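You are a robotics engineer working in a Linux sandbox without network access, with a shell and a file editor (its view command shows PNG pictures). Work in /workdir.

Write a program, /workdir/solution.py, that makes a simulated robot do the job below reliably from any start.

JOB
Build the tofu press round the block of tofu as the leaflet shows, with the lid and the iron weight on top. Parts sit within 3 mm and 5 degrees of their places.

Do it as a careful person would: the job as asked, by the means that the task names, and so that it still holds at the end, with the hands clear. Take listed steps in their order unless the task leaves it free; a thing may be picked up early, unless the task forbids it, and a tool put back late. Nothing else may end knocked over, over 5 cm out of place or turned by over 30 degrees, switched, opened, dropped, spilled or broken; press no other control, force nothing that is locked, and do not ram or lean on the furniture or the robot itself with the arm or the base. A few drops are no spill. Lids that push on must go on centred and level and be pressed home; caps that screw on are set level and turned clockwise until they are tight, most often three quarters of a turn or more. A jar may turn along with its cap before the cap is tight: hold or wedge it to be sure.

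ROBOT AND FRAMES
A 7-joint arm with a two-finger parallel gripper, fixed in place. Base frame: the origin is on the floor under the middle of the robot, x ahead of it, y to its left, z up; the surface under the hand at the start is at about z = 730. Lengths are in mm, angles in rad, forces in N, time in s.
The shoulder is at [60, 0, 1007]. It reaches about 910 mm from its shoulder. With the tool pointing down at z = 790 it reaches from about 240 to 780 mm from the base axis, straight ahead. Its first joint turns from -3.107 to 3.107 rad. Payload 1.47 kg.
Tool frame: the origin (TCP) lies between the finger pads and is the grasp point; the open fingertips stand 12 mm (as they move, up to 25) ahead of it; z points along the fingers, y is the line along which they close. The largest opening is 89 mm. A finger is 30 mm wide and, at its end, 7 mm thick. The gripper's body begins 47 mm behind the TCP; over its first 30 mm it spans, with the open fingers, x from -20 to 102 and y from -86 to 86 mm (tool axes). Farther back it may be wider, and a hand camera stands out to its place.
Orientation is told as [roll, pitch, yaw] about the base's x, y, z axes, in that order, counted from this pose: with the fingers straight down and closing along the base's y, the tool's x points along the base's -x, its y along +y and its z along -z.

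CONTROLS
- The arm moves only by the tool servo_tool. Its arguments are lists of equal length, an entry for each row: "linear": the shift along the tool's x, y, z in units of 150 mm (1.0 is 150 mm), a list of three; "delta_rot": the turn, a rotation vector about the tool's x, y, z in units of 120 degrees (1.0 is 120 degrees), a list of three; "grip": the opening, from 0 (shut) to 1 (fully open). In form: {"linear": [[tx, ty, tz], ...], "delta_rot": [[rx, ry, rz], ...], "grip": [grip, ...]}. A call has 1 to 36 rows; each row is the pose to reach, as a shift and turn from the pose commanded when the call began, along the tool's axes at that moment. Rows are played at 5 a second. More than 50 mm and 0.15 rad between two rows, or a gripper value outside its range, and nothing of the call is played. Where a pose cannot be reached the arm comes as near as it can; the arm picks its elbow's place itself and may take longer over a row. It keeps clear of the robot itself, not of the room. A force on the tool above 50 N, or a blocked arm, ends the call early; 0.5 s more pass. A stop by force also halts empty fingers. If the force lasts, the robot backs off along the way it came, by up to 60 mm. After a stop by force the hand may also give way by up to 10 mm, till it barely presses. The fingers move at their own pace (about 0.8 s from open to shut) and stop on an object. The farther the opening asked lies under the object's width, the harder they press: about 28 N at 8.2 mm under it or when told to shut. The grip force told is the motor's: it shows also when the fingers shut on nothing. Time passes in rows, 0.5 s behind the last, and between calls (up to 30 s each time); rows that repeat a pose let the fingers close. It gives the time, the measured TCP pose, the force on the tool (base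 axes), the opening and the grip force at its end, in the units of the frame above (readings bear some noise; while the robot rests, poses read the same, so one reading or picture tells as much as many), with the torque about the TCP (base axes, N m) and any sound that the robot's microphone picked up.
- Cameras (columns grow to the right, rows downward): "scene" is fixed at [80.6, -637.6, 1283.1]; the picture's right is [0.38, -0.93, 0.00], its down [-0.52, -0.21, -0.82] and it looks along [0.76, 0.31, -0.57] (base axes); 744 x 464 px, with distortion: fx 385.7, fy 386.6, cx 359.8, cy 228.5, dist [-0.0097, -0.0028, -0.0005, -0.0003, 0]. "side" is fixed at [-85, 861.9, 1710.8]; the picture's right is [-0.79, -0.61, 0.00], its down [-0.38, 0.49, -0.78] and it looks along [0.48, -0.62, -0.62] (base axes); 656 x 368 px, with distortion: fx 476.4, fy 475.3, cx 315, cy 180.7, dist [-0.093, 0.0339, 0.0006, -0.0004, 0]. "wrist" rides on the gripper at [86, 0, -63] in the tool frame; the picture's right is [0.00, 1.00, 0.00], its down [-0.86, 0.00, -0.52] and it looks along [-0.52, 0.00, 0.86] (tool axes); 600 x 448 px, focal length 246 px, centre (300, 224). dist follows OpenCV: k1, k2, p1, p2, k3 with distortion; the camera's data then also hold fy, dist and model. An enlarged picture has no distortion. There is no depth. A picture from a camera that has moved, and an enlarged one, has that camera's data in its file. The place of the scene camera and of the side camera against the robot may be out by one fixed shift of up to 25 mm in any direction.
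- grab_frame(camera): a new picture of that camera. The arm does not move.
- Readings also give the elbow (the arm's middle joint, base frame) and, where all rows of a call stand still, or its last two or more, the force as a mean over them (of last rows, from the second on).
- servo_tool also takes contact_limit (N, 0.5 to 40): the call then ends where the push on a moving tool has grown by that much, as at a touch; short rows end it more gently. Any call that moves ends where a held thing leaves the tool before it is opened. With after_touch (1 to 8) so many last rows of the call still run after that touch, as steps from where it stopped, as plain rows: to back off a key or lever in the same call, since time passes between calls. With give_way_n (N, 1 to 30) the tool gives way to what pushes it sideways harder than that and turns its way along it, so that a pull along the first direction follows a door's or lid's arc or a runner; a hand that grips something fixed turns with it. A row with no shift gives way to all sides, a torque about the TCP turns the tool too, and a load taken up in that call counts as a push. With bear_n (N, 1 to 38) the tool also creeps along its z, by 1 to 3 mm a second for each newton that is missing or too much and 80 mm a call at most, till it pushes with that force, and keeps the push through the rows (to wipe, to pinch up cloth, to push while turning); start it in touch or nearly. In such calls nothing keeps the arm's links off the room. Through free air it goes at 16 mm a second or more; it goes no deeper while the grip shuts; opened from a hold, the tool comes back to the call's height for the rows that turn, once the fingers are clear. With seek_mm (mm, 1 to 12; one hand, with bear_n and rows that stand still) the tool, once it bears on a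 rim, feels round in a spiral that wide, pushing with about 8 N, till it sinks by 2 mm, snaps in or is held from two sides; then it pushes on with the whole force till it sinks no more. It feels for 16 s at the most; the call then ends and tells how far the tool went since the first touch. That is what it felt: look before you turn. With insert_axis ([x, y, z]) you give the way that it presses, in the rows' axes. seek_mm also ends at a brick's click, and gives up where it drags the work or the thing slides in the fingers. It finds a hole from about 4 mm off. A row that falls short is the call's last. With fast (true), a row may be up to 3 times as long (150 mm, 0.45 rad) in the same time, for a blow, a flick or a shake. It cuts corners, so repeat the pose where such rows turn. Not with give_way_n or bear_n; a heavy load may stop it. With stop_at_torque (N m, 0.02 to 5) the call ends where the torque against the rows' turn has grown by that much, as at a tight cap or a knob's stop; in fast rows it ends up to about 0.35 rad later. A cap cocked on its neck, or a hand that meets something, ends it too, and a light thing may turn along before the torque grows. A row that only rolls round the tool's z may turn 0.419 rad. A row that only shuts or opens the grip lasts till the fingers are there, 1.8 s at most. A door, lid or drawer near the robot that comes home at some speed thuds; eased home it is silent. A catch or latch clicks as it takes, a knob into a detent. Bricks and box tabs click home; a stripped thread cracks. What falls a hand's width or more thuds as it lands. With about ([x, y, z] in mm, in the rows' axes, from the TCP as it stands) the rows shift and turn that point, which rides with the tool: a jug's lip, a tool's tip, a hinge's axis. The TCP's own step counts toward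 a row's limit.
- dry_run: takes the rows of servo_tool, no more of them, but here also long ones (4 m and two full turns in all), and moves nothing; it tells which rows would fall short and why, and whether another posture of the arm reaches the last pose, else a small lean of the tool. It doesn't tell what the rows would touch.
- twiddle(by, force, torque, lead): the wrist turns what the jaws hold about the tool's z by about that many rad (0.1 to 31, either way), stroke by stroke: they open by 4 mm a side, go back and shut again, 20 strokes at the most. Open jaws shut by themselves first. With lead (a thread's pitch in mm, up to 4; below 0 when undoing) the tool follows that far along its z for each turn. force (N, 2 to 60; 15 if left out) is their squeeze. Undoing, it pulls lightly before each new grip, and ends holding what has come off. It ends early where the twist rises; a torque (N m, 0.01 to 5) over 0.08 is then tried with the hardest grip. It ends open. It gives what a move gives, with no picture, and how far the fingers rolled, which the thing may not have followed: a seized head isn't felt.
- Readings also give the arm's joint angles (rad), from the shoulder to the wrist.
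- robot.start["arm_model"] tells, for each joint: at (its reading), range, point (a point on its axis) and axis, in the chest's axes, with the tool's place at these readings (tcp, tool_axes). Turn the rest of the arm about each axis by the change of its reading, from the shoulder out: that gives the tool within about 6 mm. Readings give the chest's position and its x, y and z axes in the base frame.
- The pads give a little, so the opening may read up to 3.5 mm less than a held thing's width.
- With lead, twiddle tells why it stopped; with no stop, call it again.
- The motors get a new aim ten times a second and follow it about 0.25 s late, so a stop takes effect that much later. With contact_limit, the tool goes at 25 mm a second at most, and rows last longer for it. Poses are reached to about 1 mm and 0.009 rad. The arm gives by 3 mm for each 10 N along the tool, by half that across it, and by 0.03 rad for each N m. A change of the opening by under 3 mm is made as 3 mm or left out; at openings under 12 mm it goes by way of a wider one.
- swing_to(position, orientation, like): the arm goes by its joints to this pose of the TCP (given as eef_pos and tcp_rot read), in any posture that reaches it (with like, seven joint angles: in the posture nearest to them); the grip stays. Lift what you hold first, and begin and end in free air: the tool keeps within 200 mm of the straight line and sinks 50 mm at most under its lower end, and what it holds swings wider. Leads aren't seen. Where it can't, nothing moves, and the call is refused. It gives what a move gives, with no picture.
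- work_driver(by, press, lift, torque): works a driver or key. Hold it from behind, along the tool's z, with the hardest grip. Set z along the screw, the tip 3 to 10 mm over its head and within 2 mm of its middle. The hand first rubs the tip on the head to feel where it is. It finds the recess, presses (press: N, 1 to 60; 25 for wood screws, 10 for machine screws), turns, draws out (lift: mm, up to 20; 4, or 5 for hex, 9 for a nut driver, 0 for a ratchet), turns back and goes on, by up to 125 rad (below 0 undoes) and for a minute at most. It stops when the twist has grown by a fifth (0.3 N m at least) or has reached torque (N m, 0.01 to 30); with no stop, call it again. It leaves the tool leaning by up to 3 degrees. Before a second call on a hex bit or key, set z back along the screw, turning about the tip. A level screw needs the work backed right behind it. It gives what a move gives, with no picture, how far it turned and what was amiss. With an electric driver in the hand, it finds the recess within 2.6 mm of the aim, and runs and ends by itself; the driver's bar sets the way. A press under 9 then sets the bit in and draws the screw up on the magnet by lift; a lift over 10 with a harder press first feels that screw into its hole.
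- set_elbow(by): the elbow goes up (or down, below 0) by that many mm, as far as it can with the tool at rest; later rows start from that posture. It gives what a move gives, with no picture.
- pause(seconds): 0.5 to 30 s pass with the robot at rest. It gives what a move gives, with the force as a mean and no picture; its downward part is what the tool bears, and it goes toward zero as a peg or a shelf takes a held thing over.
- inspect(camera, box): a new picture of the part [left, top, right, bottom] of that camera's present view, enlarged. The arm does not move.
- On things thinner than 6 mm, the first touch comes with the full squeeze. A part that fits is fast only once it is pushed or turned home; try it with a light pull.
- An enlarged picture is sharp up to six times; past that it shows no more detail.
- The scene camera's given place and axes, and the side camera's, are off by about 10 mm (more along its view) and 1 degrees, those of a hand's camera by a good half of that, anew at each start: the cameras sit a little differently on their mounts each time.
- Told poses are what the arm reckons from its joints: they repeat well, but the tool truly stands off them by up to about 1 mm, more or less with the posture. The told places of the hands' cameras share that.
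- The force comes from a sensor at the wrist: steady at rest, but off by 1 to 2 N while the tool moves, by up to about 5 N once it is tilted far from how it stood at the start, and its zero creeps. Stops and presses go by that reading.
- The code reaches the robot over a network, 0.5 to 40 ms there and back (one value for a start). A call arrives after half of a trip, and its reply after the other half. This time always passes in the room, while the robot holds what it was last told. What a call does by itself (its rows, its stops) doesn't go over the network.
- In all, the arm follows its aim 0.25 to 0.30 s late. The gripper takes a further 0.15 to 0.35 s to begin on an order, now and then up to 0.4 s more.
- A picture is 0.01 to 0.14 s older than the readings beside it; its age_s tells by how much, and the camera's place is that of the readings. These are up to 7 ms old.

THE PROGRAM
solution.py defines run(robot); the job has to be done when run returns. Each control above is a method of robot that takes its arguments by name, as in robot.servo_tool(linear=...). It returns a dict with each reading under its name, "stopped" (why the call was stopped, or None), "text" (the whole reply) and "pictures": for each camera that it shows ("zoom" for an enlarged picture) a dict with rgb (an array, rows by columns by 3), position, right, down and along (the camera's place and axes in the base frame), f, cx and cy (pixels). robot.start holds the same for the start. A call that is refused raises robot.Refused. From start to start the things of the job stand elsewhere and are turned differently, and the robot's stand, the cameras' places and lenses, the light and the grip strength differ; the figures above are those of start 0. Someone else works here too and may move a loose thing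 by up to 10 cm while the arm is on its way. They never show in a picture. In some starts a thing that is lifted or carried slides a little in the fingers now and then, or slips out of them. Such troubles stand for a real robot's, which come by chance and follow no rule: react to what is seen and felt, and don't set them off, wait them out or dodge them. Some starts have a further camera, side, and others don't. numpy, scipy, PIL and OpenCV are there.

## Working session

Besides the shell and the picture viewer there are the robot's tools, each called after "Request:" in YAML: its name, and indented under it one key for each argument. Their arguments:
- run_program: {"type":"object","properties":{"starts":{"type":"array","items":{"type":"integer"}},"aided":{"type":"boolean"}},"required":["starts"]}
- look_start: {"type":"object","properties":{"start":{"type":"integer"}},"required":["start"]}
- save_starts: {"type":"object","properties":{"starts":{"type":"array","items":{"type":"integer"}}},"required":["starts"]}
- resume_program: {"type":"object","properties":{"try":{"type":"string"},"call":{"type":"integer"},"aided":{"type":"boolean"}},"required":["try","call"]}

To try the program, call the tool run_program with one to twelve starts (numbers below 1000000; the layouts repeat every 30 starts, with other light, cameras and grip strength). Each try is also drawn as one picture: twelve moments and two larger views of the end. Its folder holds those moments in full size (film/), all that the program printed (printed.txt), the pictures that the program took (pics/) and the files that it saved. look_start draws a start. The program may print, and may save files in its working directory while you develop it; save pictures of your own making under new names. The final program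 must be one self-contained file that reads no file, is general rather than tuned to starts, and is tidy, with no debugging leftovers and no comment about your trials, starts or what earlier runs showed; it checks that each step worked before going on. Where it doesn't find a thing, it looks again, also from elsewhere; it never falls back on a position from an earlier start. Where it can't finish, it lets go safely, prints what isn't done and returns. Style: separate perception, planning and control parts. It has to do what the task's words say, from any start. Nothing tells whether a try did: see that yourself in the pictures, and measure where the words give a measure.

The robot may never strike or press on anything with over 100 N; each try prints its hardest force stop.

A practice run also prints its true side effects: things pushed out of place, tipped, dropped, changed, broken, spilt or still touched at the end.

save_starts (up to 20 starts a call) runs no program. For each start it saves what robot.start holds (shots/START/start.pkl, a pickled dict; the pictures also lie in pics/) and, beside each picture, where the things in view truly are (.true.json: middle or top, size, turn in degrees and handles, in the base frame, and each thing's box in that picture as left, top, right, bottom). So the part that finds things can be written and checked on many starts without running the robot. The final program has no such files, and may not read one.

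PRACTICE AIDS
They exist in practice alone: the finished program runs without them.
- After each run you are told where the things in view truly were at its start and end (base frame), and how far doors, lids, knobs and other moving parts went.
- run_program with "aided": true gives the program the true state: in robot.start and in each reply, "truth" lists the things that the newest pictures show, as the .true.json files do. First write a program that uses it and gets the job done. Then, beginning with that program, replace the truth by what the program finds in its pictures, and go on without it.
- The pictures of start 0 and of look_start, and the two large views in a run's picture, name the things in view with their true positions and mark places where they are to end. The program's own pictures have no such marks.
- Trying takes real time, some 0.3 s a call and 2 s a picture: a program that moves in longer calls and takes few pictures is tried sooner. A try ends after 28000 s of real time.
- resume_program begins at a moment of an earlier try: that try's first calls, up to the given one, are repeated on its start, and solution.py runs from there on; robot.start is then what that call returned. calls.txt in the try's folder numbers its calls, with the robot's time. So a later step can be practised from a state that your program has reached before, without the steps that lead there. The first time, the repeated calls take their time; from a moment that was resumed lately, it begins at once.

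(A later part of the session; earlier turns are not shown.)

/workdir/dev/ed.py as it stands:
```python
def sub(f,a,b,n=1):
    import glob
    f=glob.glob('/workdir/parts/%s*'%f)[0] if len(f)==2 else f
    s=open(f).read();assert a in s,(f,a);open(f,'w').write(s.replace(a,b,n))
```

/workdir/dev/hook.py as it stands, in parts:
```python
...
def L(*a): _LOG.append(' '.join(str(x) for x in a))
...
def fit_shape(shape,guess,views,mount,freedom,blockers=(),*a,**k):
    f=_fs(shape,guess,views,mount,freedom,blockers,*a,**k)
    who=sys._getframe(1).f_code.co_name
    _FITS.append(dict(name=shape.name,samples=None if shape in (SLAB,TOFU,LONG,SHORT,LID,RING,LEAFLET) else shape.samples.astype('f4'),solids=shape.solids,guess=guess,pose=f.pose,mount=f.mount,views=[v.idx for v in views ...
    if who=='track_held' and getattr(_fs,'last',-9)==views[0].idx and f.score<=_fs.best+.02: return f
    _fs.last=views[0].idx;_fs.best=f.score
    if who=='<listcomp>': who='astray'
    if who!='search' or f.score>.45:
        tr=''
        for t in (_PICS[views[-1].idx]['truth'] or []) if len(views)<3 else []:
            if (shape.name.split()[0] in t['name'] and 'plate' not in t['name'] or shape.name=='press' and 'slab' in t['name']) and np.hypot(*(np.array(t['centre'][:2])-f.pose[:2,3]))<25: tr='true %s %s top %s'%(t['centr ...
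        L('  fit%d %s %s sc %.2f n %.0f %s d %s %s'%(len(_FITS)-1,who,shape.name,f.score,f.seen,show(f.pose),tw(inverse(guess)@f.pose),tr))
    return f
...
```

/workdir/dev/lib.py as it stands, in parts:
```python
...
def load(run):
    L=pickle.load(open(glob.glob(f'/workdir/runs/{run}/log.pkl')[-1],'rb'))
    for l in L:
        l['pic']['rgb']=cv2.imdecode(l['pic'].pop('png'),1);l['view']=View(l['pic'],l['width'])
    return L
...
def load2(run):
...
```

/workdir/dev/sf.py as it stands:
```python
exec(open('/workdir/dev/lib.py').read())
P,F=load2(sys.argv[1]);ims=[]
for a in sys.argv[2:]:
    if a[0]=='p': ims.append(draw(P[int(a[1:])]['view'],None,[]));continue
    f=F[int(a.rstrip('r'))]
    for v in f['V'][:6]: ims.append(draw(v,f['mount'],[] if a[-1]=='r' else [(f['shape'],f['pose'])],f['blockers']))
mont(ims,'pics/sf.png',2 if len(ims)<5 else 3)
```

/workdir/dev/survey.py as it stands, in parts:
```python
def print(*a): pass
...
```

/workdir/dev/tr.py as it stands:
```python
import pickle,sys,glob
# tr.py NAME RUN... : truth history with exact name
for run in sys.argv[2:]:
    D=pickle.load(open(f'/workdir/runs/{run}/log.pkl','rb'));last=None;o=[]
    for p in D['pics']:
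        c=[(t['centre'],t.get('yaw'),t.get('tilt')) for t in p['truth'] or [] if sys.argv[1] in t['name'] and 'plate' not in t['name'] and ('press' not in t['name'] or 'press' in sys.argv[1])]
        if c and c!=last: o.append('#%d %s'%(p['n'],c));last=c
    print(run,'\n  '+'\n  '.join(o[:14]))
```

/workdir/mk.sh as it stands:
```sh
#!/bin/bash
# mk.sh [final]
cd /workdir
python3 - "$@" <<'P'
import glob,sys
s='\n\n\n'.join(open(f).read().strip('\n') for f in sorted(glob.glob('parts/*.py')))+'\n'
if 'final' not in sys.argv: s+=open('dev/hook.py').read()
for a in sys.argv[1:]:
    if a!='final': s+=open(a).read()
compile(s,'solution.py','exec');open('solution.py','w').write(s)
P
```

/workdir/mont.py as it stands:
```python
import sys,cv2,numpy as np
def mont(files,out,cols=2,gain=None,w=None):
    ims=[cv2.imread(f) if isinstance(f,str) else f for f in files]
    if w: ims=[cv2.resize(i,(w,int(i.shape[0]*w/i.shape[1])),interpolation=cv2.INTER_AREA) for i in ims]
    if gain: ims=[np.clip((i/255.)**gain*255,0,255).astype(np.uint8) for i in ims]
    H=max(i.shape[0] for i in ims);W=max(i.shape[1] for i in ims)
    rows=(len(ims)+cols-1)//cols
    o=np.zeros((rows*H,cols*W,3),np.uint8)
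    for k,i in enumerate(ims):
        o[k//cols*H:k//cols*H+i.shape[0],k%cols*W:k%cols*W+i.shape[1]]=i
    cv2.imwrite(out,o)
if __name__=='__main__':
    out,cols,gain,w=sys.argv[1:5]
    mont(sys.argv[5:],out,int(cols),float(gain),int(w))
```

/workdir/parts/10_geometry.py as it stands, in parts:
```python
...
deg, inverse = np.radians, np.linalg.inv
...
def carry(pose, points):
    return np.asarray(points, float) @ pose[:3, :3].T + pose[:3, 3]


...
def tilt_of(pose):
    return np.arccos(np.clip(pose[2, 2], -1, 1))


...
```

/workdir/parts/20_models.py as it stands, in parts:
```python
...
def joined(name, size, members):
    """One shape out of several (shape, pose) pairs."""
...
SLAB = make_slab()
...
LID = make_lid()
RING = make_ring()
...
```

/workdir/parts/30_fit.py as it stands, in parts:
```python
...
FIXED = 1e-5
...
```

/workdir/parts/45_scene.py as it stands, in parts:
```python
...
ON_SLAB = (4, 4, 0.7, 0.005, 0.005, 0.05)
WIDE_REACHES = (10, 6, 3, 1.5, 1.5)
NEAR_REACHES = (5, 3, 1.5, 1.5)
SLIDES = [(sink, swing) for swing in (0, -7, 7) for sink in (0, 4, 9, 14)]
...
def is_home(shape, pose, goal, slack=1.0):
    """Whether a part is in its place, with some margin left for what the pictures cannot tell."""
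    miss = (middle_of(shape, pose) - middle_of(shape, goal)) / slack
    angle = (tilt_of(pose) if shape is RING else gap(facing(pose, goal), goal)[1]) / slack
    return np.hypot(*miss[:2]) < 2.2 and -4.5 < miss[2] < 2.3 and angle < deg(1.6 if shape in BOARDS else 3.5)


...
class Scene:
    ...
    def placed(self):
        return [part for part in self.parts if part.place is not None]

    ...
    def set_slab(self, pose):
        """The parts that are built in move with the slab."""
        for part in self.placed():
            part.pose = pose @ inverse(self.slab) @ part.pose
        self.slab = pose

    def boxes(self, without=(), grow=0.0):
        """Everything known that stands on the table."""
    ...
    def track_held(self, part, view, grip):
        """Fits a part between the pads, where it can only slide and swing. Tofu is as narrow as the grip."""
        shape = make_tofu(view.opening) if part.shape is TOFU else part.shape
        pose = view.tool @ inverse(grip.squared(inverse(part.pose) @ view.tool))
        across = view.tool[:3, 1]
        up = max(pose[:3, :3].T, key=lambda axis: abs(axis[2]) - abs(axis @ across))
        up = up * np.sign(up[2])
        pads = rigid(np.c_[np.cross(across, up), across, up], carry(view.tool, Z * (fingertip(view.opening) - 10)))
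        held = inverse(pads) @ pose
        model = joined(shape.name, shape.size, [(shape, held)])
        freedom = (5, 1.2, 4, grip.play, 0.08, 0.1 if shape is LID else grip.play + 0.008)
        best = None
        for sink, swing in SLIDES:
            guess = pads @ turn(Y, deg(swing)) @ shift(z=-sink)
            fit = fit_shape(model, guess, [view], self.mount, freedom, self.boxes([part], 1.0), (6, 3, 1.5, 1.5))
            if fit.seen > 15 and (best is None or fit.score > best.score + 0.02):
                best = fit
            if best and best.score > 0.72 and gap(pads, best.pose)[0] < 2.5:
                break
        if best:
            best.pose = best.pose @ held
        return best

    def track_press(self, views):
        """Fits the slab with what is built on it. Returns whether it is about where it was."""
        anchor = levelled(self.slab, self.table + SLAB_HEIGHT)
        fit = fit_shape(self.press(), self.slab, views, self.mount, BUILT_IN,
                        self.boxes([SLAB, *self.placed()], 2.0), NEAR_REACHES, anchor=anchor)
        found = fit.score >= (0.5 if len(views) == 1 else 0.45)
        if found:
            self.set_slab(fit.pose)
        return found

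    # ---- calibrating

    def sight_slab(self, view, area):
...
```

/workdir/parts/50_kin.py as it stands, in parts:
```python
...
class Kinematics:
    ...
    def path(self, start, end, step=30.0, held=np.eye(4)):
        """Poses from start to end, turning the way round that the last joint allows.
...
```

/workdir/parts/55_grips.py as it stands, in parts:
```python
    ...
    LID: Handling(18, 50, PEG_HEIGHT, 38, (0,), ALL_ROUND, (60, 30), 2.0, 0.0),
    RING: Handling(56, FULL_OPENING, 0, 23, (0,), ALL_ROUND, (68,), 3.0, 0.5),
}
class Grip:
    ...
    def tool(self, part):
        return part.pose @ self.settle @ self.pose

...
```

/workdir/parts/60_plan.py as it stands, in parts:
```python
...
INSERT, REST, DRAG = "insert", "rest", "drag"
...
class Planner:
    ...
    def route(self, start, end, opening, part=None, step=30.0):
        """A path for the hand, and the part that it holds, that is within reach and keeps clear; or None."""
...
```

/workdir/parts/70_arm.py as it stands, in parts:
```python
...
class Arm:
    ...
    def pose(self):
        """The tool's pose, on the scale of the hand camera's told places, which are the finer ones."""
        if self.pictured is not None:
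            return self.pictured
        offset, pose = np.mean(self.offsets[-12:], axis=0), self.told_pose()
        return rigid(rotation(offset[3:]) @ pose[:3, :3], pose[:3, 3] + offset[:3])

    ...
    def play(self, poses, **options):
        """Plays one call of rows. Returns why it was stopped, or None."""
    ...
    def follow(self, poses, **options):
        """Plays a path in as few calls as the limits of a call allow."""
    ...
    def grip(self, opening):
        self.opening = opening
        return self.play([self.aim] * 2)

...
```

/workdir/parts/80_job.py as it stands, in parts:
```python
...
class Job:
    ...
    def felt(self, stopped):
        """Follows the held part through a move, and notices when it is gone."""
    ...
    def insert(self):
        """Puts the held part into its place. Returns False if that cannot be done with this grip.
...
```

```bash
cd /workdir && cat > dev/t23.py <<'E'
exec(open('/workdir/dev/lib.py').read())
for run in sys.argv[1:]:
    P,F=load2(run)
    G={}
    for f in F:
        if f['who']=='track_held' and f['name']=='lid': G.setdefault(f['views'][0],[]).append(f)
    clean=None;o=[]
    slab=[f for f in F if f['who']=='track_press'][-1]['pose']
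    for idx,fs in G.items():
        best=None
        for f in fs:
            if best is None or f['score']>best['score']+.02: best=f
        v=best['V'][0];held=best['solids'][0][0]@inverse(LID.solids[0][0]);pose=best['pose']@held
        t=[t for t in P[idx]['truth'] if 'lid' in t['name']]
        err=lambda p:'%.0f,%.0f,%.0f,%.0f'%(*(carry(p,Z*23)-t[0]['centre']),np.degrees(tilt_of(p))-t[0]['tilt']) if t else None
        if np.hypot(*(pose-slab)[:2,3])>100: clean=inverse(v.tool)@pose;o.append('| clean %.2f %s'%(best['score'],err(pose)));continue
        pads=fs[0]['guess'];model=joined('lid',LID.size,[(LID,inverse(pads)@v.tool@clean)])
        u=fit_shape(model,pads,[v],best['mount'],(.3,.2,1,.002,.005,.005),best['blockers'],(1.5,1.5));up=u.pose@inverse(pads)@v.tool@clean
        slid=best['score']>u.score+.15
        o.append('%s %.2f/%.2f %s;'%('SLID' if slid else '',u.score,best['score'],err(pose if slid else up)))
        clean=inverse(v.tool)@(pose if slid else up)
    print(run,' '.join(o[:24]))
    del P,F
E
PYTHONPATH=$PYTHONPATH:/workdir python3 dev/t23.py 037_start{19,14,15} 036_start{14,12} 033_start{7,8} | sed 's/-0,/0,/g' 
```

```text
037_start19 | clean 0.76 -1,0,-2,1  0.64/0.73 -1,0,-1,-1;  0.64/0.71 0,0,-2,-1;  0.65/0.60 -1,0,-2,1;  0.70/0.70 0,0,-1,-1;  0.70/0.70 0,0,-1,-1;  0.65/0.72 -1,0,-1,-1;  0.66/0.66 0,0,-1,1;  0.66/0.70 0,0,-1,0;  0.72/0.60 -1,0,-1,1;  0.73/0.61 -1,0,-1,0;  0.75/0.69 1,0,-1,-0;  0.78/0.60 0,-1,-1,1;  0.74/0.65 0,-1,-1,-1;  0.76/0.58 0,-1,-2,0;  0.76/0.62 0,0,-2,0;  0.87/0.75 0,-1,-1,-1;  0.87/0.76 1,0,-1,-1;  0.90/0.75 0,0,-2,1;  0.84/0.74 1,0,-1,0;  0.89/0.76 0,-1,-1,-0;  0.86/0.75 0,-1,-1,0;  0.90/0.75 0,0,-1,1;  0.83/0.76 1,-1,-2,1;
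037_start14 | clean 0.87 0,0,-4,-1 SLID 0.58/0.76 0,0,-3,-1;  0.75/0.68 -1,-1,-3,-1;  0.72/0.72 -1,-1,-3,1;  0.75/0.65 -1,-1,-3,1;  0.68/0.72 -1,-1,-3,1;  0.71/0.70 0,0,-3,-0;  0.73/0.69 -1,-1,-3,-1;  0.78/0.77 0,-1,-3,1;  0.75/0.75 -1,-1,-3,0;  0.85/0.85 -1,0,-3,0;
037_start15 | clean 0.86 -1,0,-2,0  0.79/0.81 0,1,-1,0;  0.88/0.88 0,1,-2,0;
036_start14 | clean 0.87 0,0,-3,0  0.66/0.75 0,-1,-3,1;  0.69/0.79 0,-1,-3,-0;  0.73/0.85 1,-1,-3,-0;  0.80/0.86 0,-1,-2,-1;  0.85/0.85 0,-1,-3,1;
036_start12 | clean 0.88 0,1,-2,0  0.86/0.86 0,1,-2,0;  0.86/0.86 -1,1,-1,-0;  0.69/0.71 -1,1,-1,-0;  0.68/0.70 -1,1,-2,0;
033_start7 | clean 0.92 -2,1,-2,0  0.86/0.86 -1,1,-1,-1;  0.85/0.85 -1,1,-1,-1;  0.62/0.75 0,0,-4,0; SLID 0.41/0.85 -1,0,-2,0;  0.84/0.84 -1,0,-1,0;  0.83/0.83 -2,0,-2,0;  0.85/0.86 -1,0,-2,0;
033_start8 | clean 0.85 0,0,-1,0  0.85/0.85 0,1,-2,0;  0.86/0.86 0,0,-2,0; SLID 0.46/0.77 1,-1,-3,4; SLID 0.64/0.86 0,0,-1,0;  0.82/0.81 0,0,-2,-1;  0.85/0.85 0,0,-2,0; SLID 0.61/0.82 0,-1,0,-2; SLID 0.68/0.86 -1,0,-2,-1;  0.83/0.83 0,0,-2,-1;  0.85/0.86 0,0,-1,0;  0.89/0.89 0,0,-1,0;
```

```bash
cd /workdir && python3 - <<'E'
import sys;sys.path.insert(0,'dev')
from ed import sub
sub('45','''        """Fits a part between the pads, where it can only slide and swing. Tofu is as narrow as the grip."""''','''        """Fits a part between the pads, where it can only slide and swing.

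        Tofu is as narrow as the grip. The lid's edges are easily taken for those
        of the walls behind it, so it counts as unmoved unless a slide fits far better.
        """''')
sub('45','''        best = None
        for sink, swing in SLIDES:''','''        blockers, best = self.boxes([part], 1.0), None
        for sink, swing in SLIDES:''')
sub('45','freedom, self.boxes([part], 1.0), (6, 3, 1.5, 1.5))\n            if fit.seen','freedom, blockers, (6, 3, 1.5, 1.5))\n            if fit.seen')
sub('45','''        if best:
            best.pose = best.pose @ held''','''        if best and shape is LID:
            unmoved = fit_shape(model, pads, [view], self.mount, UNMOVED, blockers, (1.5, 1.5))
            best = unmoved if unmoved.score > best.score - 0.15 else best
        if best:
            best.pose = best.pose @ held''')
sub('45','WIDE_REACHES =','UNMOVED = (0.3, 0.2, 1, 0.002, 0.005, 0.005)\nUNDER_WALLS = (0.7, 0.7, 0.4, FIXED, FIXED, 0.004)\nWIDE_REACHES =')
sub('45','''        """Fits the slab with what is built on it. Returns whether it is about where it was."""''','''        """Fits the slab with what is built on it, then by itself, since the walls may lean a little.

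        Returns whether it is about where it was.
        """''')
sub('45','''            self.set_slab(fit.pose)
        return found''','''            self.set_slab(fit.pose)
            alone = fit_shape(SLAB, self.slab, views, self.mount, UNDER_WALLS, self.boxes([SLAB], 1.0), (2, 1.5))
            if alone.score > 0.6:
                self.slab = alone.pose
        return found''')
sub('55','ALL_ROUND, (68,), 3.0','ALL_ROUND, (68, 14), 3.0')
sub('45','''    return np.hypot(*miss[:2]) < 2.2 and -4.5''','''    return np.hypot(*miss[:2]) < (1.8 if shape is RING else 2.2) and -4.5''')
s=open('dev/hook.py').read()
s=s.replace("    if who=='track_held' and getattr","    if who=='track_press' and shape is SLAB: _FITS[-1]['who']='alone'\n    if who=='track_held' and freedom is not UNMOVED and getattr")
open('dev/hook.py','w').write(s)
E
grep -n "top\[2, 3\] - 11" parts/80_job.py; ./mk.sh
```

```text
241:            if part.shape is not TOFU and arm.pose[2, 3] > top[2, 3] - 11:
```

```bash
cd /workdir && cat > dev/drop.py <<'E'

# ---- development only: forced drops
_rng=np.random.default_rng()
_DROPS=None
_go=Job.go
def _go_drop(self,target):
    global _DROPS
    if _DROPS is None: _DROPS=PICK()
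    if self.holding and self.purpose==INSERT and sys._getframe(1).f_code.co_name=='insert':
        key=(self.part.name,len(self.scene.placed()))
        if key in _DROPS:
            share=_DROPS.pop(key);path=self.planner.route(self.arm.aim,target,self.arm.opening,self.part)
            n=int(len(path)*share)
            if n: self.follow(path[:n])
            print('FORCED DROP',key,round(share,2));L('! FORCED DROP',key,share)
            o=self.arm.opening;self.arm.opening=min(88,self.grip.width+25);self.arm.play(path[n:n+2] or [self.arm.aim]*2);self.arm.grip(o)
            self.felt(None)
    return _go(self,target)
Job.go=_go_drop
E
cat > dev/pick1.py <<'E'
def PICK():
    k=[('long board',1),('long board',2),('short board',3),('short board',4)][_rng.integers(4)]
    return {k:_rng.uniform(0.1,0.7)}
E
./mk.sh dev/drop.py dev/pick1.py
```

```text
(no output)
```

Request:
run_program:
  starts: [0,4,9,19]
  aided: true

```text
start 0: the program ran to its end; ended at 614 s after 391 calls; force stops 0; side effects: none; picture: runs/038_start0/film.png
truly, at the start (base frame, mm): grooved stone slab middle [660.0, 30.0, 743.0], turned 66.0 degrees; firm tofu block middle [387.0, 31.0, 754.0], turned -17.0 degrees; long mould board middle [658.0, 294.0, 777.0], turned -121.0 degrees; short mould board middle [569.0, 347.0, 773.0], turned -121.0 degrees; long mould board middle [703.0, 268.0, 777.0], turned -121.0 degrees; short mould board middle [613.0, 320.0, 773.0], turned -121.0 degrees; pressing lid middle [682.0, -251.0, 765.0], turned -84.0 degrees; iron ring weight middle [601.0, -315.0, 745.0], turned 179.0 degrees; blue tofu plate middle [555.0, -190.0, 734.0], turned -90.0 degrees
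truly, at the end (base frame, mm): grooved stone slab middle [660.0, 30.0, 743.0], turned 66.0 degrees; firm tofu block middle [659.0, 30.0, 780.0], turned 66.0 degrees; long mould board middle [693.0, 15.0, 787.0], turned -114.0 degrees; short mould board middle [685.0, 87.0, 791.0], turned 156.0 degrees; long mould board middle [626.0, 45.0, 787.0], turned -114.0 degrees; short mould board middle [634.0, -27.0, 791.0], turned 156.0 degrees; pressing lid middle [659.0, 30.0, 839.0], turned -114.0 degrees; iron ring weight middle [660.0, 30.0, 831.0], turned -171.0 degrees; leaflet middle [926.0, -17.0, 863.0], turned -90.0 degrees; blue tofu plate middle [555.0, -190.0, 734.0], turned -90.0 degrees; board holder middle [635.0, 307.0, 740.0], turned -121.0 degrees
Trying again: the tofu slipped out of the fingers.
Trying again: the tofu slipped out of the fingers.
FORCED DROP ('long board', 2) 0.59
Trying again: the long board slipped out of the fingers.
Trying again: the long board slipped out of the fingers.
Done: the press is built, with the lid and the weight on top.

start 4: the program ran to its end; ended at 339 s after 177 calls; force stops 0; side effects: none; picture: runs/038_start4/film.png
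truly, at the start (base frame, mm): grooved stone slab middle [580.0, 90.0, 743.0], turned -90.0 degrees; firm tofu block middle [377.0, -43.0, 754.0], turned -30.0 degrees; long mould board middle [561.0, 328.0, 777.0], turned -76.0 degrees; short mould board middle [460.0, 303.0, 773.0], turned -76.0 degrees; long mould board middle [612.0, 341.0, 777.0], turned -76.0 degrees; short mould board middle [511.0, 316.0, 773.0], turned -76.0 degrees; pressing lid middle [742.0, 116.0, 765.0], turned -62.0 degrees; iron ring weight middle [737.0, -301.0, 745.0], turned 43.0 degrees; board holder middle [536.0, 322.0, 740.0], turned -76.0 degrees
truly, at the end (base frame, mm): grooved stone slab middle [580.0, 90.0, 743.0], turned -90.0 degrees; firm tofu block middle [390.0, 9.0, 754.0], turned -26.0 degrees; long mould board middle [560.0, 328.0, 777.0], turned -76.0 degrees; short mould board middle [463.0, 304.0, 773.0], turned -76.0 degrees; long mould board middle [611.0, 340.0, 777.0], turned -76.0 degrees; short mould board middle [506.0, 314.0, 773.0], turned -76.0 degrees; pressing lid middle [742.0, 116.0, 765.0], turned -62.0 degrees; iron ring weight middle [737.0, -301.0, 745.0], turned 43.0 degrees; board holder middle [535.0, 322.0, 740.0], turned -76.0 degrees
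Trying again: the tofu is not where it was.
Trying again: the tofu slipped out of the fingers.
Trying again: the tofu is not where it was.
Not done, because the tofu cannot be gripped where it lies. Not in place: tofu, long board, long board, short board, short board, lid, ring weight

start 9: the program ran to its end; ended at 594 s after 380 calls; force stops 0; side effects: none; picture: runs/038_start9/film.png
truly, at the start (base frame, mm): grooved stone slab middle [551.0, 76.0, 743.0], turned -88.0 degrees; firm tofu block middle [434.0, -103.0, 759.0], turned -39.0 degrees; long mould board middle [542.0, 305.0, 777.0], turned -84.0 degrees; short mould board middle [439.0, 294.0, 773.0], turned -84.0 degrees; long mould board middle [594.0, 310.0, 777.0], turned -84.0 degrees; short mould board middle [491.0, 300.0, 773.0], turned -84.0 degrees; pressing lid middle [725.0, -76.0, 765.0], turned -146.0 degrees; iron ring weight middle [684.0, -316.0, 745.0], turned 134.0 degrees; blue tofu plate middle [506.0, -192.0, 734.0], turned -105.0 degrees
truly, at the end (base frame, mm): grooved stone slab middle [551.0, 76.0, 743.0], turned -88.0 degrees; firm tofu block middle [551.0, 76.0, 780.0], turned 92.0 degrees; long mould board middle [588.0, 78.0, 787.0], turned -88.0 degrees; short mould board middle [549.0, 139.0, 791.0], turned -178.0 degrees; long mould board middle [515.0, 75.0, 787.0], turned -88.0 degrees; short mould board middle [554.0, 14.0, 791.0], turned 2.0 degrees; pressing lid middle [551.0, 76.0, 839.0], turned -87.0 degrees; iron ring weight middle [551.0, 76.0, 831.0], turned 168.0 degrees; board holder middle [519.0, 302.0, 740.0], turned -85.0 degrees; blue tofu plate middle [506.0, -192.0, 734.0], turned -105.0 degrees; leaflet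 middle [974.0, 129.0, 863.0], turned -97.0 degrees
FORCED DROP ('short board', 4) 0.17
Trying again: the short board slipped out of the fingers.
Done: the press is built, with the lid and the weight on top.

start 19: the program ran to its end; ended at 493 s after 314 calls; force stops 0; side effects: none; picture: runs/038_start19/film.png
truly, at the start (base frame, mm): grooved stone slab middle [587.0, 53.0, 743.0], turned -132.0 degrees; firm tofu block middle [451.0, -150.0, 760.0], turned -151.0 degrees; long mould board middle [592.0, 324.0, 777.0], turned -118.0 degrees; short mould board middle [500.0, 373.0, 773.0], turned -118.0 degrees; long mould board middle [638.0, 300.0, 777.0], turned -118.0 degrees; short mould board middle [546.0, 348.0, 773.0], turned -118.0 degrees; pressing lid middle [751.0, -281.0, 765.0], turned 39.0 degrees; iron ring weight middle [616.0, -342.0, 745.0], turned 96.0 degrees
truly, at the end (base frame, mm): grooved stone slab middle [587.0, 53.0, 743.0], turned -132.0 degrees; firm tofu block middle [587.0, 53.0, 780.0], turned -132.0 degrees; long mould board middle [614.0, 28.0, 787.0], turned -132.0 degrees; short mould board middle [629.0, 99.0, 791.0], turned 138.0 degrees; long mould board middle [560.0, 77.0, 787.0], turned -132.0 degrees; short mould board middle [545.0, 6.0, 791.0], turned 138.0 degrees; pressing lid middle [587.0, 52.0, 839.0], turned 47.0 degrees; iron ring weight middle [587.0, 53.0, 831.0], turned 82.0 degrees; blue tofu plate middle [539.0, -178.0, 734.0], turned -83.0 degrees; leaflet middle [923.0, 16.0, 863.0], turned -94.0 degrees; board holder middle [569.0, 336.0, 740.0], turned -118.0 degrees
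FORCED DROP ('long board', 2) 0.65
Trying again: the long board slipped out of the fingers.
Done: the press is built, with the lid and the weight on top.
```

```bash
cd /workdir && ./sm 038_start4 038_start0 | cut -c1-135; grep -h "TRUTH.*board" runs/038_start{0,9,19}/log.txt | awk '$NF>8' | head; python3 dev/tr.py tofu 038_start4
```

```text
== 038_start4
> survey 
> take tofu insert w56.0 grasp (0.0 0.0 -16.4 | 0.0 0.0 0.0) spare 43 [376.9 -43.8 776.6]
! Trouble in take the tofu is not where it was
> take_stock tofu
> views_round tofu
> survey tofu
> take tofu insert w56.0 grasp (0.0 0.0 -16.4 | 0.0 0.0 180.0) spare 198 [484.6 303.3 808.4]
> take_stock tofu
> views_round tofu
> survey tofu
> survey tofu
> take tofu insert w56.0 grasp (0.0 0.0 -16.4 | 0.0 0.0 180.0) spare 197 [469.6 341.8 805.5]
! Trouble in take the tofu is not where it was
> take_stock tofu
> views_round tofu
> survey tofu
> give_up tofu
real 268.922149467468
== 038_start0
> survey 
> take tofu insert w56.0 grasp (0.0 0.0 -16.4 | 0.0 0.0 0.0) spare 50 [386.3 31.6 777.4]
   #45 r10  t87.0 pos [386.4  31.4 880.3] F [-0.1  0.   0. ] w 49.1 gf 0.0 stopped in row 10: the held thing left the tool; the command
> take_stock tofu
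> views_round tofu
> take tofu insert w56.0 grasp (0.0 0.0 -16.4 | 0.0 0.0 0.0) spare 45 [384.5 33.5 775.0]
   #70 r16  t126.7 pos [440.8  33.1 876.7] F [ 0.3  0.3 -0.5] w 49.1 gf 0.1 stopped in row 4: the held thing left the tool; the command
! Trouble in insert the tofu slipped out of the fingers
> take_stock tofu
> views_round tofu
> take tofu insert w56.0 grasp (0.0 0.0 -16.4 | 0.0 0.0 0.0) spare 62 [397.7 44.1 775.0]
  HOME seat tofu True (0.6 -0.1 -0.7 | 0.1 0.1 0.2)
> take long board insert w9.0 grasp (0.0 0.0 9.3 | 0.0 0.0 0.0) spare 55 [657.7 294.3 814.3]
  HOME seat long board True (-0.6 0.4 0.5 | -0.3 0.6 0.1)
> take long board insert w9.0 grasp (0.0 0.0 9.3 | 0.0 0.0 0.0) spare 25 [702.4 267.7 814.3]
! FORCED DROP ('long board', 2) 0.501895558854439
! Trouble in insert the long board slipped out of the fingers
> take_stock long board
> views_round long board
> take long board insert w9.0 grasp (0.0 0.0 9.3 | 0.0 0.0 180.0) spare 110 [653.2 133.7 832.6]
   #193 r8  t314.2 pos [653.4 133.8 894.3] F [-0.2  0.4 -0.1] w 0.0 gf 22.9 stopped in row 5: the held thing left the tool; the command
> take_stock long board
> views_round long board
> take long board insert w9.0 grasp (0.0 0.0 9.3 | 0.0 0.0 180.0) spare 111 [652.1 135.8 832.8]
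   #233 r24 {'bear_n': 2.5} t383.4 pos [626.   44.  833.7] F [-0.9 -0.5  2.3] w 8.8 gf 27.7  
  HOME seat long board True (0.2 -0.5 -0.0 | 0.1 -0.5 0.2)
> take short board insert w9.0 grasp (0.0 0.0 9.3 | 0.0 0.0 0.0) spare 106 [567.8 347.7 805.8]
   #270 r24 {'bear_n': 2.5} t436.7 pos [684.6  86.9 836.9] F [ 0.1 -0.3 -0.4] w 8.8 gf 27.9  
  HOME seat short board True (-0.8 0.5 -0.6 | -0.0 -0.0 0.1)
> take short board insert w9.0 grasp (0.0 0.0 9.3 | 0.0 0.0 0.0) spare 82 [613.0 321.0 806.5]
  HOME seat short board True (-0.2 -0.1 -0.3 | 0.0 -0.9 0.0)
> take lid insert w18.0 grasp (0.0 0.0 45.0 | 0.0 0.0 90.0) spare 54 [681.4 -250.3 741.0]
  HOME seat lid True (-0.5 -0.3 -0.5 | 0.0 -0.2 -0.1)
> take ring weight insert w56.0 grasp (0.0 0.0 -1.4 | 0.0 0.0 120.0) spare 100 [600.1 -313.9 758.9]
  HOME seat ring weight True (0.4 -0.4 -0.2 | -0.1 0.0 -0.0)
> views_round ring weight
real 595.603303527832
   TRUTH short mould board [560.0, 256.0, 754.0] -106.0 tilt 90
   TRUTH short mould board [560.0, 256.0, 852.0] -106.0 tilt 90
   TRUTH short mould board [399.0, -400.0, 826.0] 60.0 tilt 90
   TRUTH short mould board [400.0, -400.0, 766.0] 60.0 tilt 90
   TRUTH short mould board [400.0, -400.0, 734.0] 60.0 tilt 90
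   TRUTH short mould board [400.0, -400.0, 853.0] 60.0 tilt 90
038_start4 
  #4 [([377.0, -43.0, 754.0], -30.0, 0)]
  #42 [([390.0, 9.0, 754.0], -26.0, 0)]
```

```bash
cd /workdir && ./cl 038_start4 36 177 f | grep -vE "track_held|track_press|forget_moved|search| track (long|short|lid|ring)" | sed -E 's/ d \(.*\)//' | cut -c1-150 | head -110
```

```text
 #37 r22 t77.0 pos [375.7 -44.3 880.4] F [-0.4 -0.1 -0.2] w 88.8 gf 0.0 
 fit52 track tofu sc 0.98 n 75 [377.21 -43.50 776.50] yaw 149.63 tilt 0.76 true [377.0, -43.0, 754.0] -30.0 top 778.0
 #40 r5 t79.8 pos [377.2 -42.5 810.2] F [-0.2 0.4 -0.2] w 88.8 gf 0.0 
 TRUTH firm tofu block [390.0, 9.0, 754.0] -26.0 tilt 0
 fit53 track tofu sc 0.15 n 92 [372.78 -40.86 767.08] yaw 154.11 tilt 5.44
! Trouble in take the tofu is not where it was
> recover tofu
 #43 r10 cl10.0 t83.5 pos [377.2 -42.8 850.5] F [-0.2 0.2 0. ] w 88.8 gf 0.1 
> take_stock tofu
> views_round tofu
 #44 r9 t85.8 pos [377.6 -41.9 949.1] F [ 0. 0.2 -0.2] w 88.8 gf 0.1 
 #45 r11 t88.7 pos [ 378.3 -55.5 1033.2] F [-0.3 0. -0.3] w 13.7 gf 0.0 
 #48 r15 t93.5 pos [ 389.5 -43.8 1032.5] F [-0.3 0.1 -0.1] w 13.7 gf 0.1 
 #51 r15 t98.3 pos [ 380.8 -31.5 1032.5] F [0. 0.2 0.1] w 13.7 gf 0.0 
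 fit56 track tofu sc 0.20 n 239 [372.24 -45.12 778.98] yaw 154.17 tilt 0.36
> survey tofu
 #54 r3 t101.5 pos [ 380.4 -31. 1100.2] F [-0.2 0. 0.3] w 13.7 gf 0.0 
 #55 r26 t107.3 pos [ 600.3 -29.6 1040.3] F [-0.3 0.3 0.5] w 13.7 gf 0.0 
 #58 r12 t111.5 pos [ 599.9 -329.4 1040.1] F [0.2 0.1 0.4] w 13.7 gf 0.0 
 #61 r27 t118.6 pos [ 599.9 -258.7 1039.6] F [0.1 0.2 0.1] w 13.7 gf 0.0 
 #62 r4 t119.9 pos [ 599.3 -249.7 1040.2] F [-0.4 0.1 -0.1] w 13.7 gf 0.0 
 #65 r12 t124.1 pos [ 600. 30.4 1040.2] F [-0.1 0.1 0.1] w 13.7 gf 0.1 
 #68 r13 t128.5 pos [ 600.4 329.9 1040.6] F [-0.3 -0.3 0.5] w 13.7 gf 0.0 
 #71 r27 t135.7 pos [ 600.2 260.1 1040.7] F [-0.2 0.5 0.2] w 13.7 gf 0.3 
 #72 r4 t137.1 pos [ 600. 250.5 1040.7] F [-0.4 0.2 0.3] w 13.7 gf 0.0 
 fit93 track tofu sc 0.52 n 80 [484.68 303.32 808.46] yaw 104.62 tilt 2.93
SNAP 74
> take tofu insert w56.0 grasp (0.00 0.00 -16.42 | 0.00 0.00 180.00)(0.00 0.00 0.00 | 0.00 0.00 0.00) spare 198 [484.68 303.32 808.46] yaw 104.62 tilt
 #75 r27 t147.2 pos [496.3 302.3 927.3] F [-0.6 0. 0.1] w 88.8 gf 0.0 
 #76 r4 t148.5 pos [482.6 309.4 911.9] F [-0.3 -0.1 0.3] w 88.8 gf 0.1 
 fit94 track tofu sc 0.55 n 70 [482.05 320.19 823.01] yaw 103.97 tilt 2.57
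 #79 r4 t151.1 pos [480.7 320.1 856.7] F [-0.6 0.2 0.6] w 88.8 gf 0.1 
 fit95 track tofu sc 0.60 n 92 [482.41 319.36 819.07] yaw 103.96 tilt 0.11
 #82 r13 cl3.0 t155.4 pos [482.1 320.1 803.5] F [ 0.3 -0.1 0.3] w 88.8 gf 0.0 
 #83 r2 t157.0 pos [482.6 319.5 803.5] F [0.2 0.6 0.6] w 50.4 gf 3.2 
 #84 r7 t158.9 pos [482.4 319.2 880.4] F [0. 0.1 0. ] w 48.7 gf 0.0 
> recover tofu
 #86 r2 t161.6 pos [482.3 319.3 879.9] F [0. 0.1 0. ] w 68.0 gf 0.0 
 #87 r10 cl10.0 t164.1 pos [482.6 319.2 919.6] F [0. 0.1 0.1] w 68.0 gf 0.1 
> take_stock tofu
> views_round tofu
 #88 r3 t165.3 pos [482.9 319. 949.6] F [0. 0.3 0.1] w 68.0 gf 0.1 
 #89 r26 t171.0 pos [ 490.7 310.7 1032.7] F [-0.1 0.2 0.2] w 14.1 gf 0.1 
 #92 r15 t175.8 pos [ 492.4 325.9 1032.2] F [0.1 0.1 0.4] w 14.1 gf 0.0 
 #95 r15 t180.5 pos [ 477.2 330.5 1032.8] F [0. 0. 0.5] w 14.1 gf 0.0 
 fit99 track tofu sc 0.25 n 247 [483.83 324.23 901.55] yaw 103.51 tilt 4.86
> survey tofu
 #98 r3 t185.0 pos [ 477. 330.3 1099.9] F [-0.4 0.2 0.3] w 14.1 gf 0.0 
 #99 r26 t190.8 pos [ 578.8 34.5 1049.9] F [-0.3 0. 0.3] w 14.1 gf 0.1 
 #100 r6 t192.5 pos [ 600.2 -29.6 1040.3] F [-0.2 0.4 0.4] w 14.1 gf 0.0 
 #103 r12 t196.7 pos [ 600.8 -329.8 1040.4] F [-0.3 0.1 0.3] w 14.1 gf 0.0 
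 #106 r27 t203.8 pos [ 599.7 -258.4 1039.9] F [-0.4 -0.2 0.3] w 14.1 gf 0.1 
 #107 r4 t205.2 pos [ 600.3 -248.8 1040.3] F [-0.4 0. 0.4] w 14.1 gf 0.1 
 #110 r12 t209.3 pos [ 600.4 30.6 1039.9] F [ 0.3 -0.2 0.4] w 14.1 gf 0.1 
 #113 r12 t213.5 pos [ 599.1 331.1 1039.4] F [-0.4 -0.1 0.4] w 14.1 gf 0.1 
 #116 r27 t220.9 pos [ 600. 259.9 1039.9] F [-0.2 0. 0.1] w 14.1 gf 0.0 
 #117 r4 t222.2 pos [ 599.7 251.4 1040.7] F [ 0. -0.1 0.3] w 14.1 gf 0.0 
> survey tofu
 #120 r3 t226.7 pos [ 599.8 251.1 1100.6] F [-0.5 0.1 0.3] w 14.1 gf 0.1 
 #121 r13 t229.9 pos [ 479.8 -29.5 1041. ] F [-0.3 0. 0.2] w 14.1 gf 0.1 
 #124 r12 t234.0 pos [ 481. -329.4 1040.1] F [-0.3 0. 0.5] w 14.1 gf 0.1 
 #127 r27 t241.2 pos [ 480.5 -258.5 1040.1] F [0.1 0.2 0.1] w 14.1 gf 0.0 
 #128 r4 t242.5 pos [ 480.6 -249.4 1040. ] F [-0.2 -0.2 0.6] w 14.1 gf 0.0 
 #131 r12 t246.7 pos [ 479.4 31. 1040.1] F [0.3 0. 0.3] w 14.1 gf 0.1 
 #134 r12 t250.9 pos [ 479.4 331.1 1040.3] F [-0.2 0.3 0.4] w 14.1 gf 0.1 
 #137 r27 t258.1 pos [ 480. 260. 1040.] F [ 0.1 0.2 -0.1] w 14.1 gf 0.1 
 #138 r4 t259.4 pos [ 479.6 250.5 1039.7] F [-0.2 0.2 0.2] w 14.1 gf 0.1 
 fit180 track tofu sc 0.49 n 95 [469.63 341.80 805.58] yaw 104.34 tilt 3.34
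SNAP 140
> take tofu insert w56.0 grasp (0.00 0.00 -16.42 | 0.00 0.00 180.00)(0.00 0.00 0.00 | 0.00 0.00 0.00) spare 197 [469.63 341.80 805.58] yaw 104.34 tilt
 #141 r27 t269.3 pos [468. 321.4 940.1] F [-0.1 -0.1 0.3] w 88.8 gf 0.1 
 #142 r9 t271.6 pos [463.3 344.6 908.8] F [-0.2 0.1 0.6] w 88.8 gf 0.1 
 fit181 track tofu sc 0.54 n 82 [464.11 345.77 824.44] yaw 103.97 tilt 9.78
! Trouble in take the tofu is not where it was
> recover tofu
 #145 r10 cl10.0 t275.4 pos [461.9 345.6 949.1] F [-0.3 0.3 -0.1] w 88.8 gf 0.2 
> take_stock tofu
> views_round tofu
 #146 r26 t281.1 pos [ 478.4 333.5 1033.1] F [-0.2 0.1 0.3] w 14.5 gf 0.0 
 #149 r15 t286.0 pos [ 479. 348.9 1032.8] F [-0.3 0.3 0.4] w 14.5 gf 0.0 
 #152 r15 t290.8 pos [ 464. 353.3 1032.7] F [-0.3 -0.1 0. ] w 14.5 gf 0.1 
 fit183 track tofu sc 0.36 n 140 [474.81 339.57 795.52] yaw 104.69 tilt 5.08
> survey tofu
 #155 r3 t294.7 pos [ 463.8 352.9 1100.2] F [ 0.1 -0.3 0.1] w 14.5 gf 0.0 
 #156 r27 t300.7 pos [ 577. 36.4 1050.7] F [0. 0. 0.4] w 14.5 gf 0.0 
 #157 r6 t302.4 pos [ 600.6 -29.9 1040.6] F [-0.3 0.1 0.1] w 14.5 gf 0.0 
 #160 r12 t306.8 pos [ 600.2 -330.1 1039.7] F [-0.2 -0.3 0.4] w 14.5 gf 0.0 
 #163 r27 t313.9 pos [ 600.3 -258.6 1039.7] F [-0.1 -0.1 0.4] w 14.5 gf 0.0 
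 #164 r4 t315.3 pos [ 599.8 -249. 1040.3] F [-0.2 0.3 0.3] w 14.5 gf 0.1 
 #167 r12 t319.6 pos [ 600.2 30.9 1039.9] F [-0.1 -0.1 0.4] w 14.5 gf 0.0 
 #170 r12 t323.8 pos [ 600.3 330.5 1039.8] F [0.2 0. 0.6] w 14.5 gf 0.1 
 #173 r27 t331.0 pos [ 599.3 260.8 1040.1] F [-0.4 0.6 0.4] w 14.5 gf 0.1 
 #174 r4 t332.3 pos [ 599.7 250.1 1039.9] F [-0.2 0.2 0.3] w 14.5 gf 0.1 
 fit236 track tofu sc 0.50 n 99 [502.97 317.55 766.92] yaw 101.26 tilt 90.67
SNAP 176
> give_up tofu
 #177 r9 t338.6 pos [ 599.9 250.2 1140. ] F [-0.3 0.2 -0.1] w 14.5 gf 0.0 
real 268.9622149467468
```

```bash
cd /workdir && cat parts/40_find.py; PYTHONPATH=$PYTHONPATH:/workdir python3 dev/sf.py 038_start4 56; python3 - <<'E'
import pickle,numpy as np
D=pickle.load(open('/workdir/runs/038_start4/log.pkl','rb'))
for i,f in enumerate(D['fits'][54:94],54):
    if f['name']=='tofu': print(i,f['who'],len(f['views']),f['guess'][:3,3].round(),f['pose'][:3,3].round(),round(f['score'],2))
E
```

```text
# =============================================================================
# Perception: searching the table for a part
# =============================================================================

WORK_AREA = ((220.0, 1000.0), (-620.0, 660.0))


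class TableMap:
    """Edge directions of several views, laid onto level planes over the table."""

    CELL, LAYER = 2.5, 8.0
    DIRECTIONS = 24

    def __init__(self, views, mount, area=WORK_AREA):
        self.views, self.mount = views, mount
        self.xs, self.ys = (np.arange(low, high, self.CELL) for low, high in area)
        self.planes = {}

    def grid(self, z):
        return np.stack(np.meshgrid(self.xs, self.ys, [z], indexing="ij"), -1)[:, :, 0]

    def plane(self, z):
        """For each direction, how clearly the views show an edge that is brighter that way."""
        if z not in self.planes:
            grid = self.grid(z)
            total = np.zeros((self.DIRECTIONS,) + grid.shape[:2], np.float32)
            count = np.full(grid.shape[:2], 0.5, np.float32)
            for view in self.views:
                self.add_view(view, grid, total, count)
            self.planes[z] = (255 * total / count).astype(np.uint8)
        return self.planes[z]

    def add_view(self, view, grid, total, count):
        pixels, depth = view.project(self.mount, grid)
        eye = (view.tool @ self.mount)[:3, 3]
        steep = unit(eye - grid)[..., 2]
        valid = view.inside(pixels, 3) & (depth > 40) & (steep > 0.45)
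        coarse = grid[::4, ::4]
        covered = hidden(coarse.reshape(-1, 3), eye, view.covers(3.0))
        valid &= ~np.kron(covered.reshape(coarse.shape[:2]), np.ones((4, 4), bool))[:len(self.xs), :len(self.ys)]
        if not valid.any():
            return
        sigma = 0.8 if np.median(depth[valid]) / view.f > 0.4 * self.CELL else 2.0
        image = np.log(view.colours(pixels, sigma) + 15)
        dx, dy = (cv2.Sobel(image, cv2.CV_32F, j, 1 - j, scale=0.25) for j in (0, 1))
        power = np.sum(dx ** 2 + dy ** 2, axis=2)
        weight = (valid * steep ** 2).astype(np.float32)
        strength = power / (power + 0.15 ** 2)
        angle = np.arctan2(dy @ np.float32([1, 0.3, 0]), dx @ np.float32([1, 0.3, 0]))
        bins = np.round(angle * self.DIRECTIONS / (2 * np.pi)).astype(int) % self.DIRECTIONS
        layers = np.zeros_like(total)
        np.put_along_axis(layers, bins[None], (strength * valid)[None], 0)
        layers = np.maximum(layers, 0.8 * np.maximum(np.roll(layers, 1, 0), np.roll(layers, -1, 0)))
        for layer, sums in zip(layers, total):
            sums += cv2.GaussianBlur(cv2.dilate(layer, np.ones((2, 2))), (0, 0), 0.8) * weight
        count += weight

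    def bare_spots(self, table, grey, count=6):
        """The roomiest places within easy reach, where the green table top shows no edges, as (room, point)."""
        grid = self.grid(table)[::4, ::4]
        redness = np.array([point_colours(grid.reshape(-1, 3), view, self.mount)[:, 1] for view in self.views])
        green = (redness < grey[1] - 0.08).sum(0) > 0.5 * np.isfinite(redness).sum(0)
        green = ndimage.median_filter(green.reshape(grid.shape[:2]), 3)
        edges = ndimage.maximum_filter(self.plane(table).max(0), 4)[::4, ::4] > 70
        room = ndimage.distance_transform_edt(np.pad(green & ~edges, 1))[1:-1, 1:-1]
        room *= 4 * self.CELL * (np.abs(np.hypot(grid[..., 0], grid[..., 1]) - 510) < 110)
        spots = []
        for _ in range(count):
            best = np.unravel_index(np.argmax(room), room.shape)
            spots.append((room[best], grid[best]))
            room = room * (np.linalg.norm(grid - grid[best], axis=2) > 110)
        return spots

    def candidates(self, shape, rest, sweep, count):
        """The best few poses of a shape that lies like `rest`, turned by up to `sweep`.

        The edges of its upper faces are matched, each on the plane nearest to it.
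        """
        point = carry(rest, shape.samples[:, :3])
        tangent, first, second, bright = (shape.samples[:, i:i + 3] @ rest[:3, :3].T for i in range(3, 15, 3))
        radius, tone = shape.samples[:, 15], shape.samples[:, 18]
        outward = unit(np.cross(Z, tangent))
        outward *= np.sign(dots(outward, first + second))[:, None]
        point = point + (outward + Z) * radius[:, None] * 0.8
        polar = bright.any(1) | (tone != 0)
        bright = np.where(bright.any(1)[:, None], bright, -outward * np.where(tone < 0, -1, 1)[:, None])
        z = TABLE_Z + 2 + np.round((point[:, 2] - TABLE_Z - 2) / self.LAYER) * self.LAYER
        usable = (np.maximum(first[:, 2], second[:, 2]) > 0.5) & (np.abs(tangent[:, 2]) < 0.6)
        usable &= np.hypot(bright[:, 0], bright[:, 1]) > 0.5
        usable[usable] = ~hidden(point[usable], rest[:3, 3] + 1000 * Z, shape.boxes(rest, -1.3))
        cells = np.round(np.c_[point[:, :2] / 8, bright[:, :2]])[usable]
        chosen = np.flatnonzero(usable)[np.unique(cells, axis=0, return_index=True)[1]]

        extent = np.hypot(point[chosen, 0], point[chosen, 1]).max()
        pad = int(extent / self.CELL) + 2
        planes = {h: np.pad(self.plane(h), ((0, 0), (pad, pad), (pad, pad))) for h in set(z[chosen])}
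        best = np.zeros((len(self.xs), len(self.ys)), np.uint32)
        best_yaw = np.zeros(best.shape)
        for yaw in np.linspace(0, sweep, max(1, int(sweep * extent / 5)), endpoint=False):
            spin = rotation(Z * yaw)
            steps = np.round(point[chosen] @ spin.T / self.CELL).astype(int) + pad
            facing = (np.arctan2(bright[chosen, 1], bright[chosen, 0]) + yaw) * self.DIRECTIONS / (2 * np.pi)
            score = np.zeros_like(best)
            for (i, j, _), k, n in zip(steps, np.round(facing).astype(int), chosen):
                for flip in (0,) if polar[n] else (0, self.DIRECTIONS // 2):
                    score += planes[z[n]][(k + flip) % self.DIRECTIONS, i:i + len(self.xs), j:j + len(self.ys)]
            best_yaw[score > best] = yaw
            best = np.maximum(best, score)
        peaks = np.argwhere((best == ndimage.maximum_filter(best, 13)) & (best > 0))
        peaks = sorted(map(tuple, peaks), key=lambda p: best[p], reverse=True)[:count]
        return [level(self.xs[i], self.ys[j], 0, best_yaw[i, j]) @ rest for i, j in peaks]


def point_colours(points, view, mount, blockers=()):
    """Log brightness, redness and blueness at some points; NaN where they do not show."""
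    pixels, depth = view.project(mount, points)
    boxes = view.covers(3.0) + list(blockers)
    free = view.inside(pixels) & (depth > 20) & ~hidden(points, (view.tool @ mount)[:3, 3], boxes)
    red, green, blue = np.log(view.colours(pixels[None], 0.8)[0] + 4).T
    return np.where(free[:, None], np.c_[green, red - green, blue - green], np.nan)


def surface_colour(points, views, mount, blockers=()):
    """The median colour at some points, or None if none of them shows."""
    seen = np.vstack([point_colours(points, view, mount, blockers) for view in views])
    seen = seen[~np.isnan(seen[:, 0])]
    return np.median(seen, axis=0) if len(seen) else None
56 track 3 [377. -44. 776.] [372. -45. 779.] 0.2
57 search 3 [392.   9. 781.] [390.   8. 776.] 0.89
58 search 3 [570.  74. 781.] [575.  77. 769.] 0.46
59 search 3 [570.  49. 781.] [567.  44. 780.] 0.49
60 search 3 [570. 119. 781.] [571. 125. 776.] 0.5
61 search 3 [430.  21. 781.] [426.  21. 776.] 0.33
62 search 3 [532.  34. 781.] [536.  38. 780.] 0.3
63 search 3 [555.  51. 803.] [550.  49. 805.] 0.3
64 search 3 [395.   9. 803.] [390.   8. 776.] 0.89
65 search 3 [555.  91. 803.] [553.  92. 797.] 0.48
66 search 3 [555.  24. 803.] [554.  23. 802.] 0.18
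67 search 3 [520.  51. 803.] [515.  51. 811.] 0.19
68 search 3 [560. 126. 803.] [561. 135. 800.] 0.49
69 search 3 [402.  31. 761.] [402.  33. 749.] 0.65
70 search 3 [591.  66. 761.] [589.  64. 760.] 0.58
71 search 3 [543.  46. 761.] [544.  44. 756.] 0.48
72 search 3 [543.  91. 761.] [543.  92. 757.] 0.58
73 search 3 [544.  46. 761.] [543.  44. 754.] 0.27
74 search 3 [554. 114. 761.] [555. 124. 748.] 0.28
75 search 6 [395.  10. 781.] [390.   9. 777.] 0.82
76 search 6 [582.  92. 781.] [581.  94. 776.] 0.54
77 search 6 [582. 118. 781.] [582. 117. 776.] 0.53
78 search 6 [582.  52. 781.] [581.  46. 775.] 0.46
79 search 6 [725. 118. 781.] [733. 116. 774.] 0.17
80 search 6 [608. 320. 781.] [608. 316. 774.] 0.45
81 search 6 [585.  95. 803.] [583.  93. 779.] 0.52
82 search 6 [585. 135. 803.] [581. 138. 776.] 0.52
83 search 6 [538. 315. 803.] [538. 314. 808.] 0.41
84 search 6 [585.  70. 803.] [581.  65. 777.] 0.51
85 search 6 [530. 355. 803.] [530. 354. 806.] 0.18
86 search 6 [488. 302. 803.] [485. 303. 809.] 0.51
87 search 6 [621. 349. 761.] [618. 352. 756.] 0.38
88 search 6 [626. 329. 761.] [628. 316. 739.] 0.36
89 search 6 [587. 289. 761.] [592. 289. 752.] 0.28
90 search 6 [559.  93. 761.] [555.  95. 758.] 0.41
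91 search 6 [564. 284. 761.] [566. 289. 766.] 0.43
92 search 6 [412.  33. 761.] [401.  33. 753.] 0.49
93 track 6 [485. 303. 809.] [485. 303. 808.] 0.52
```

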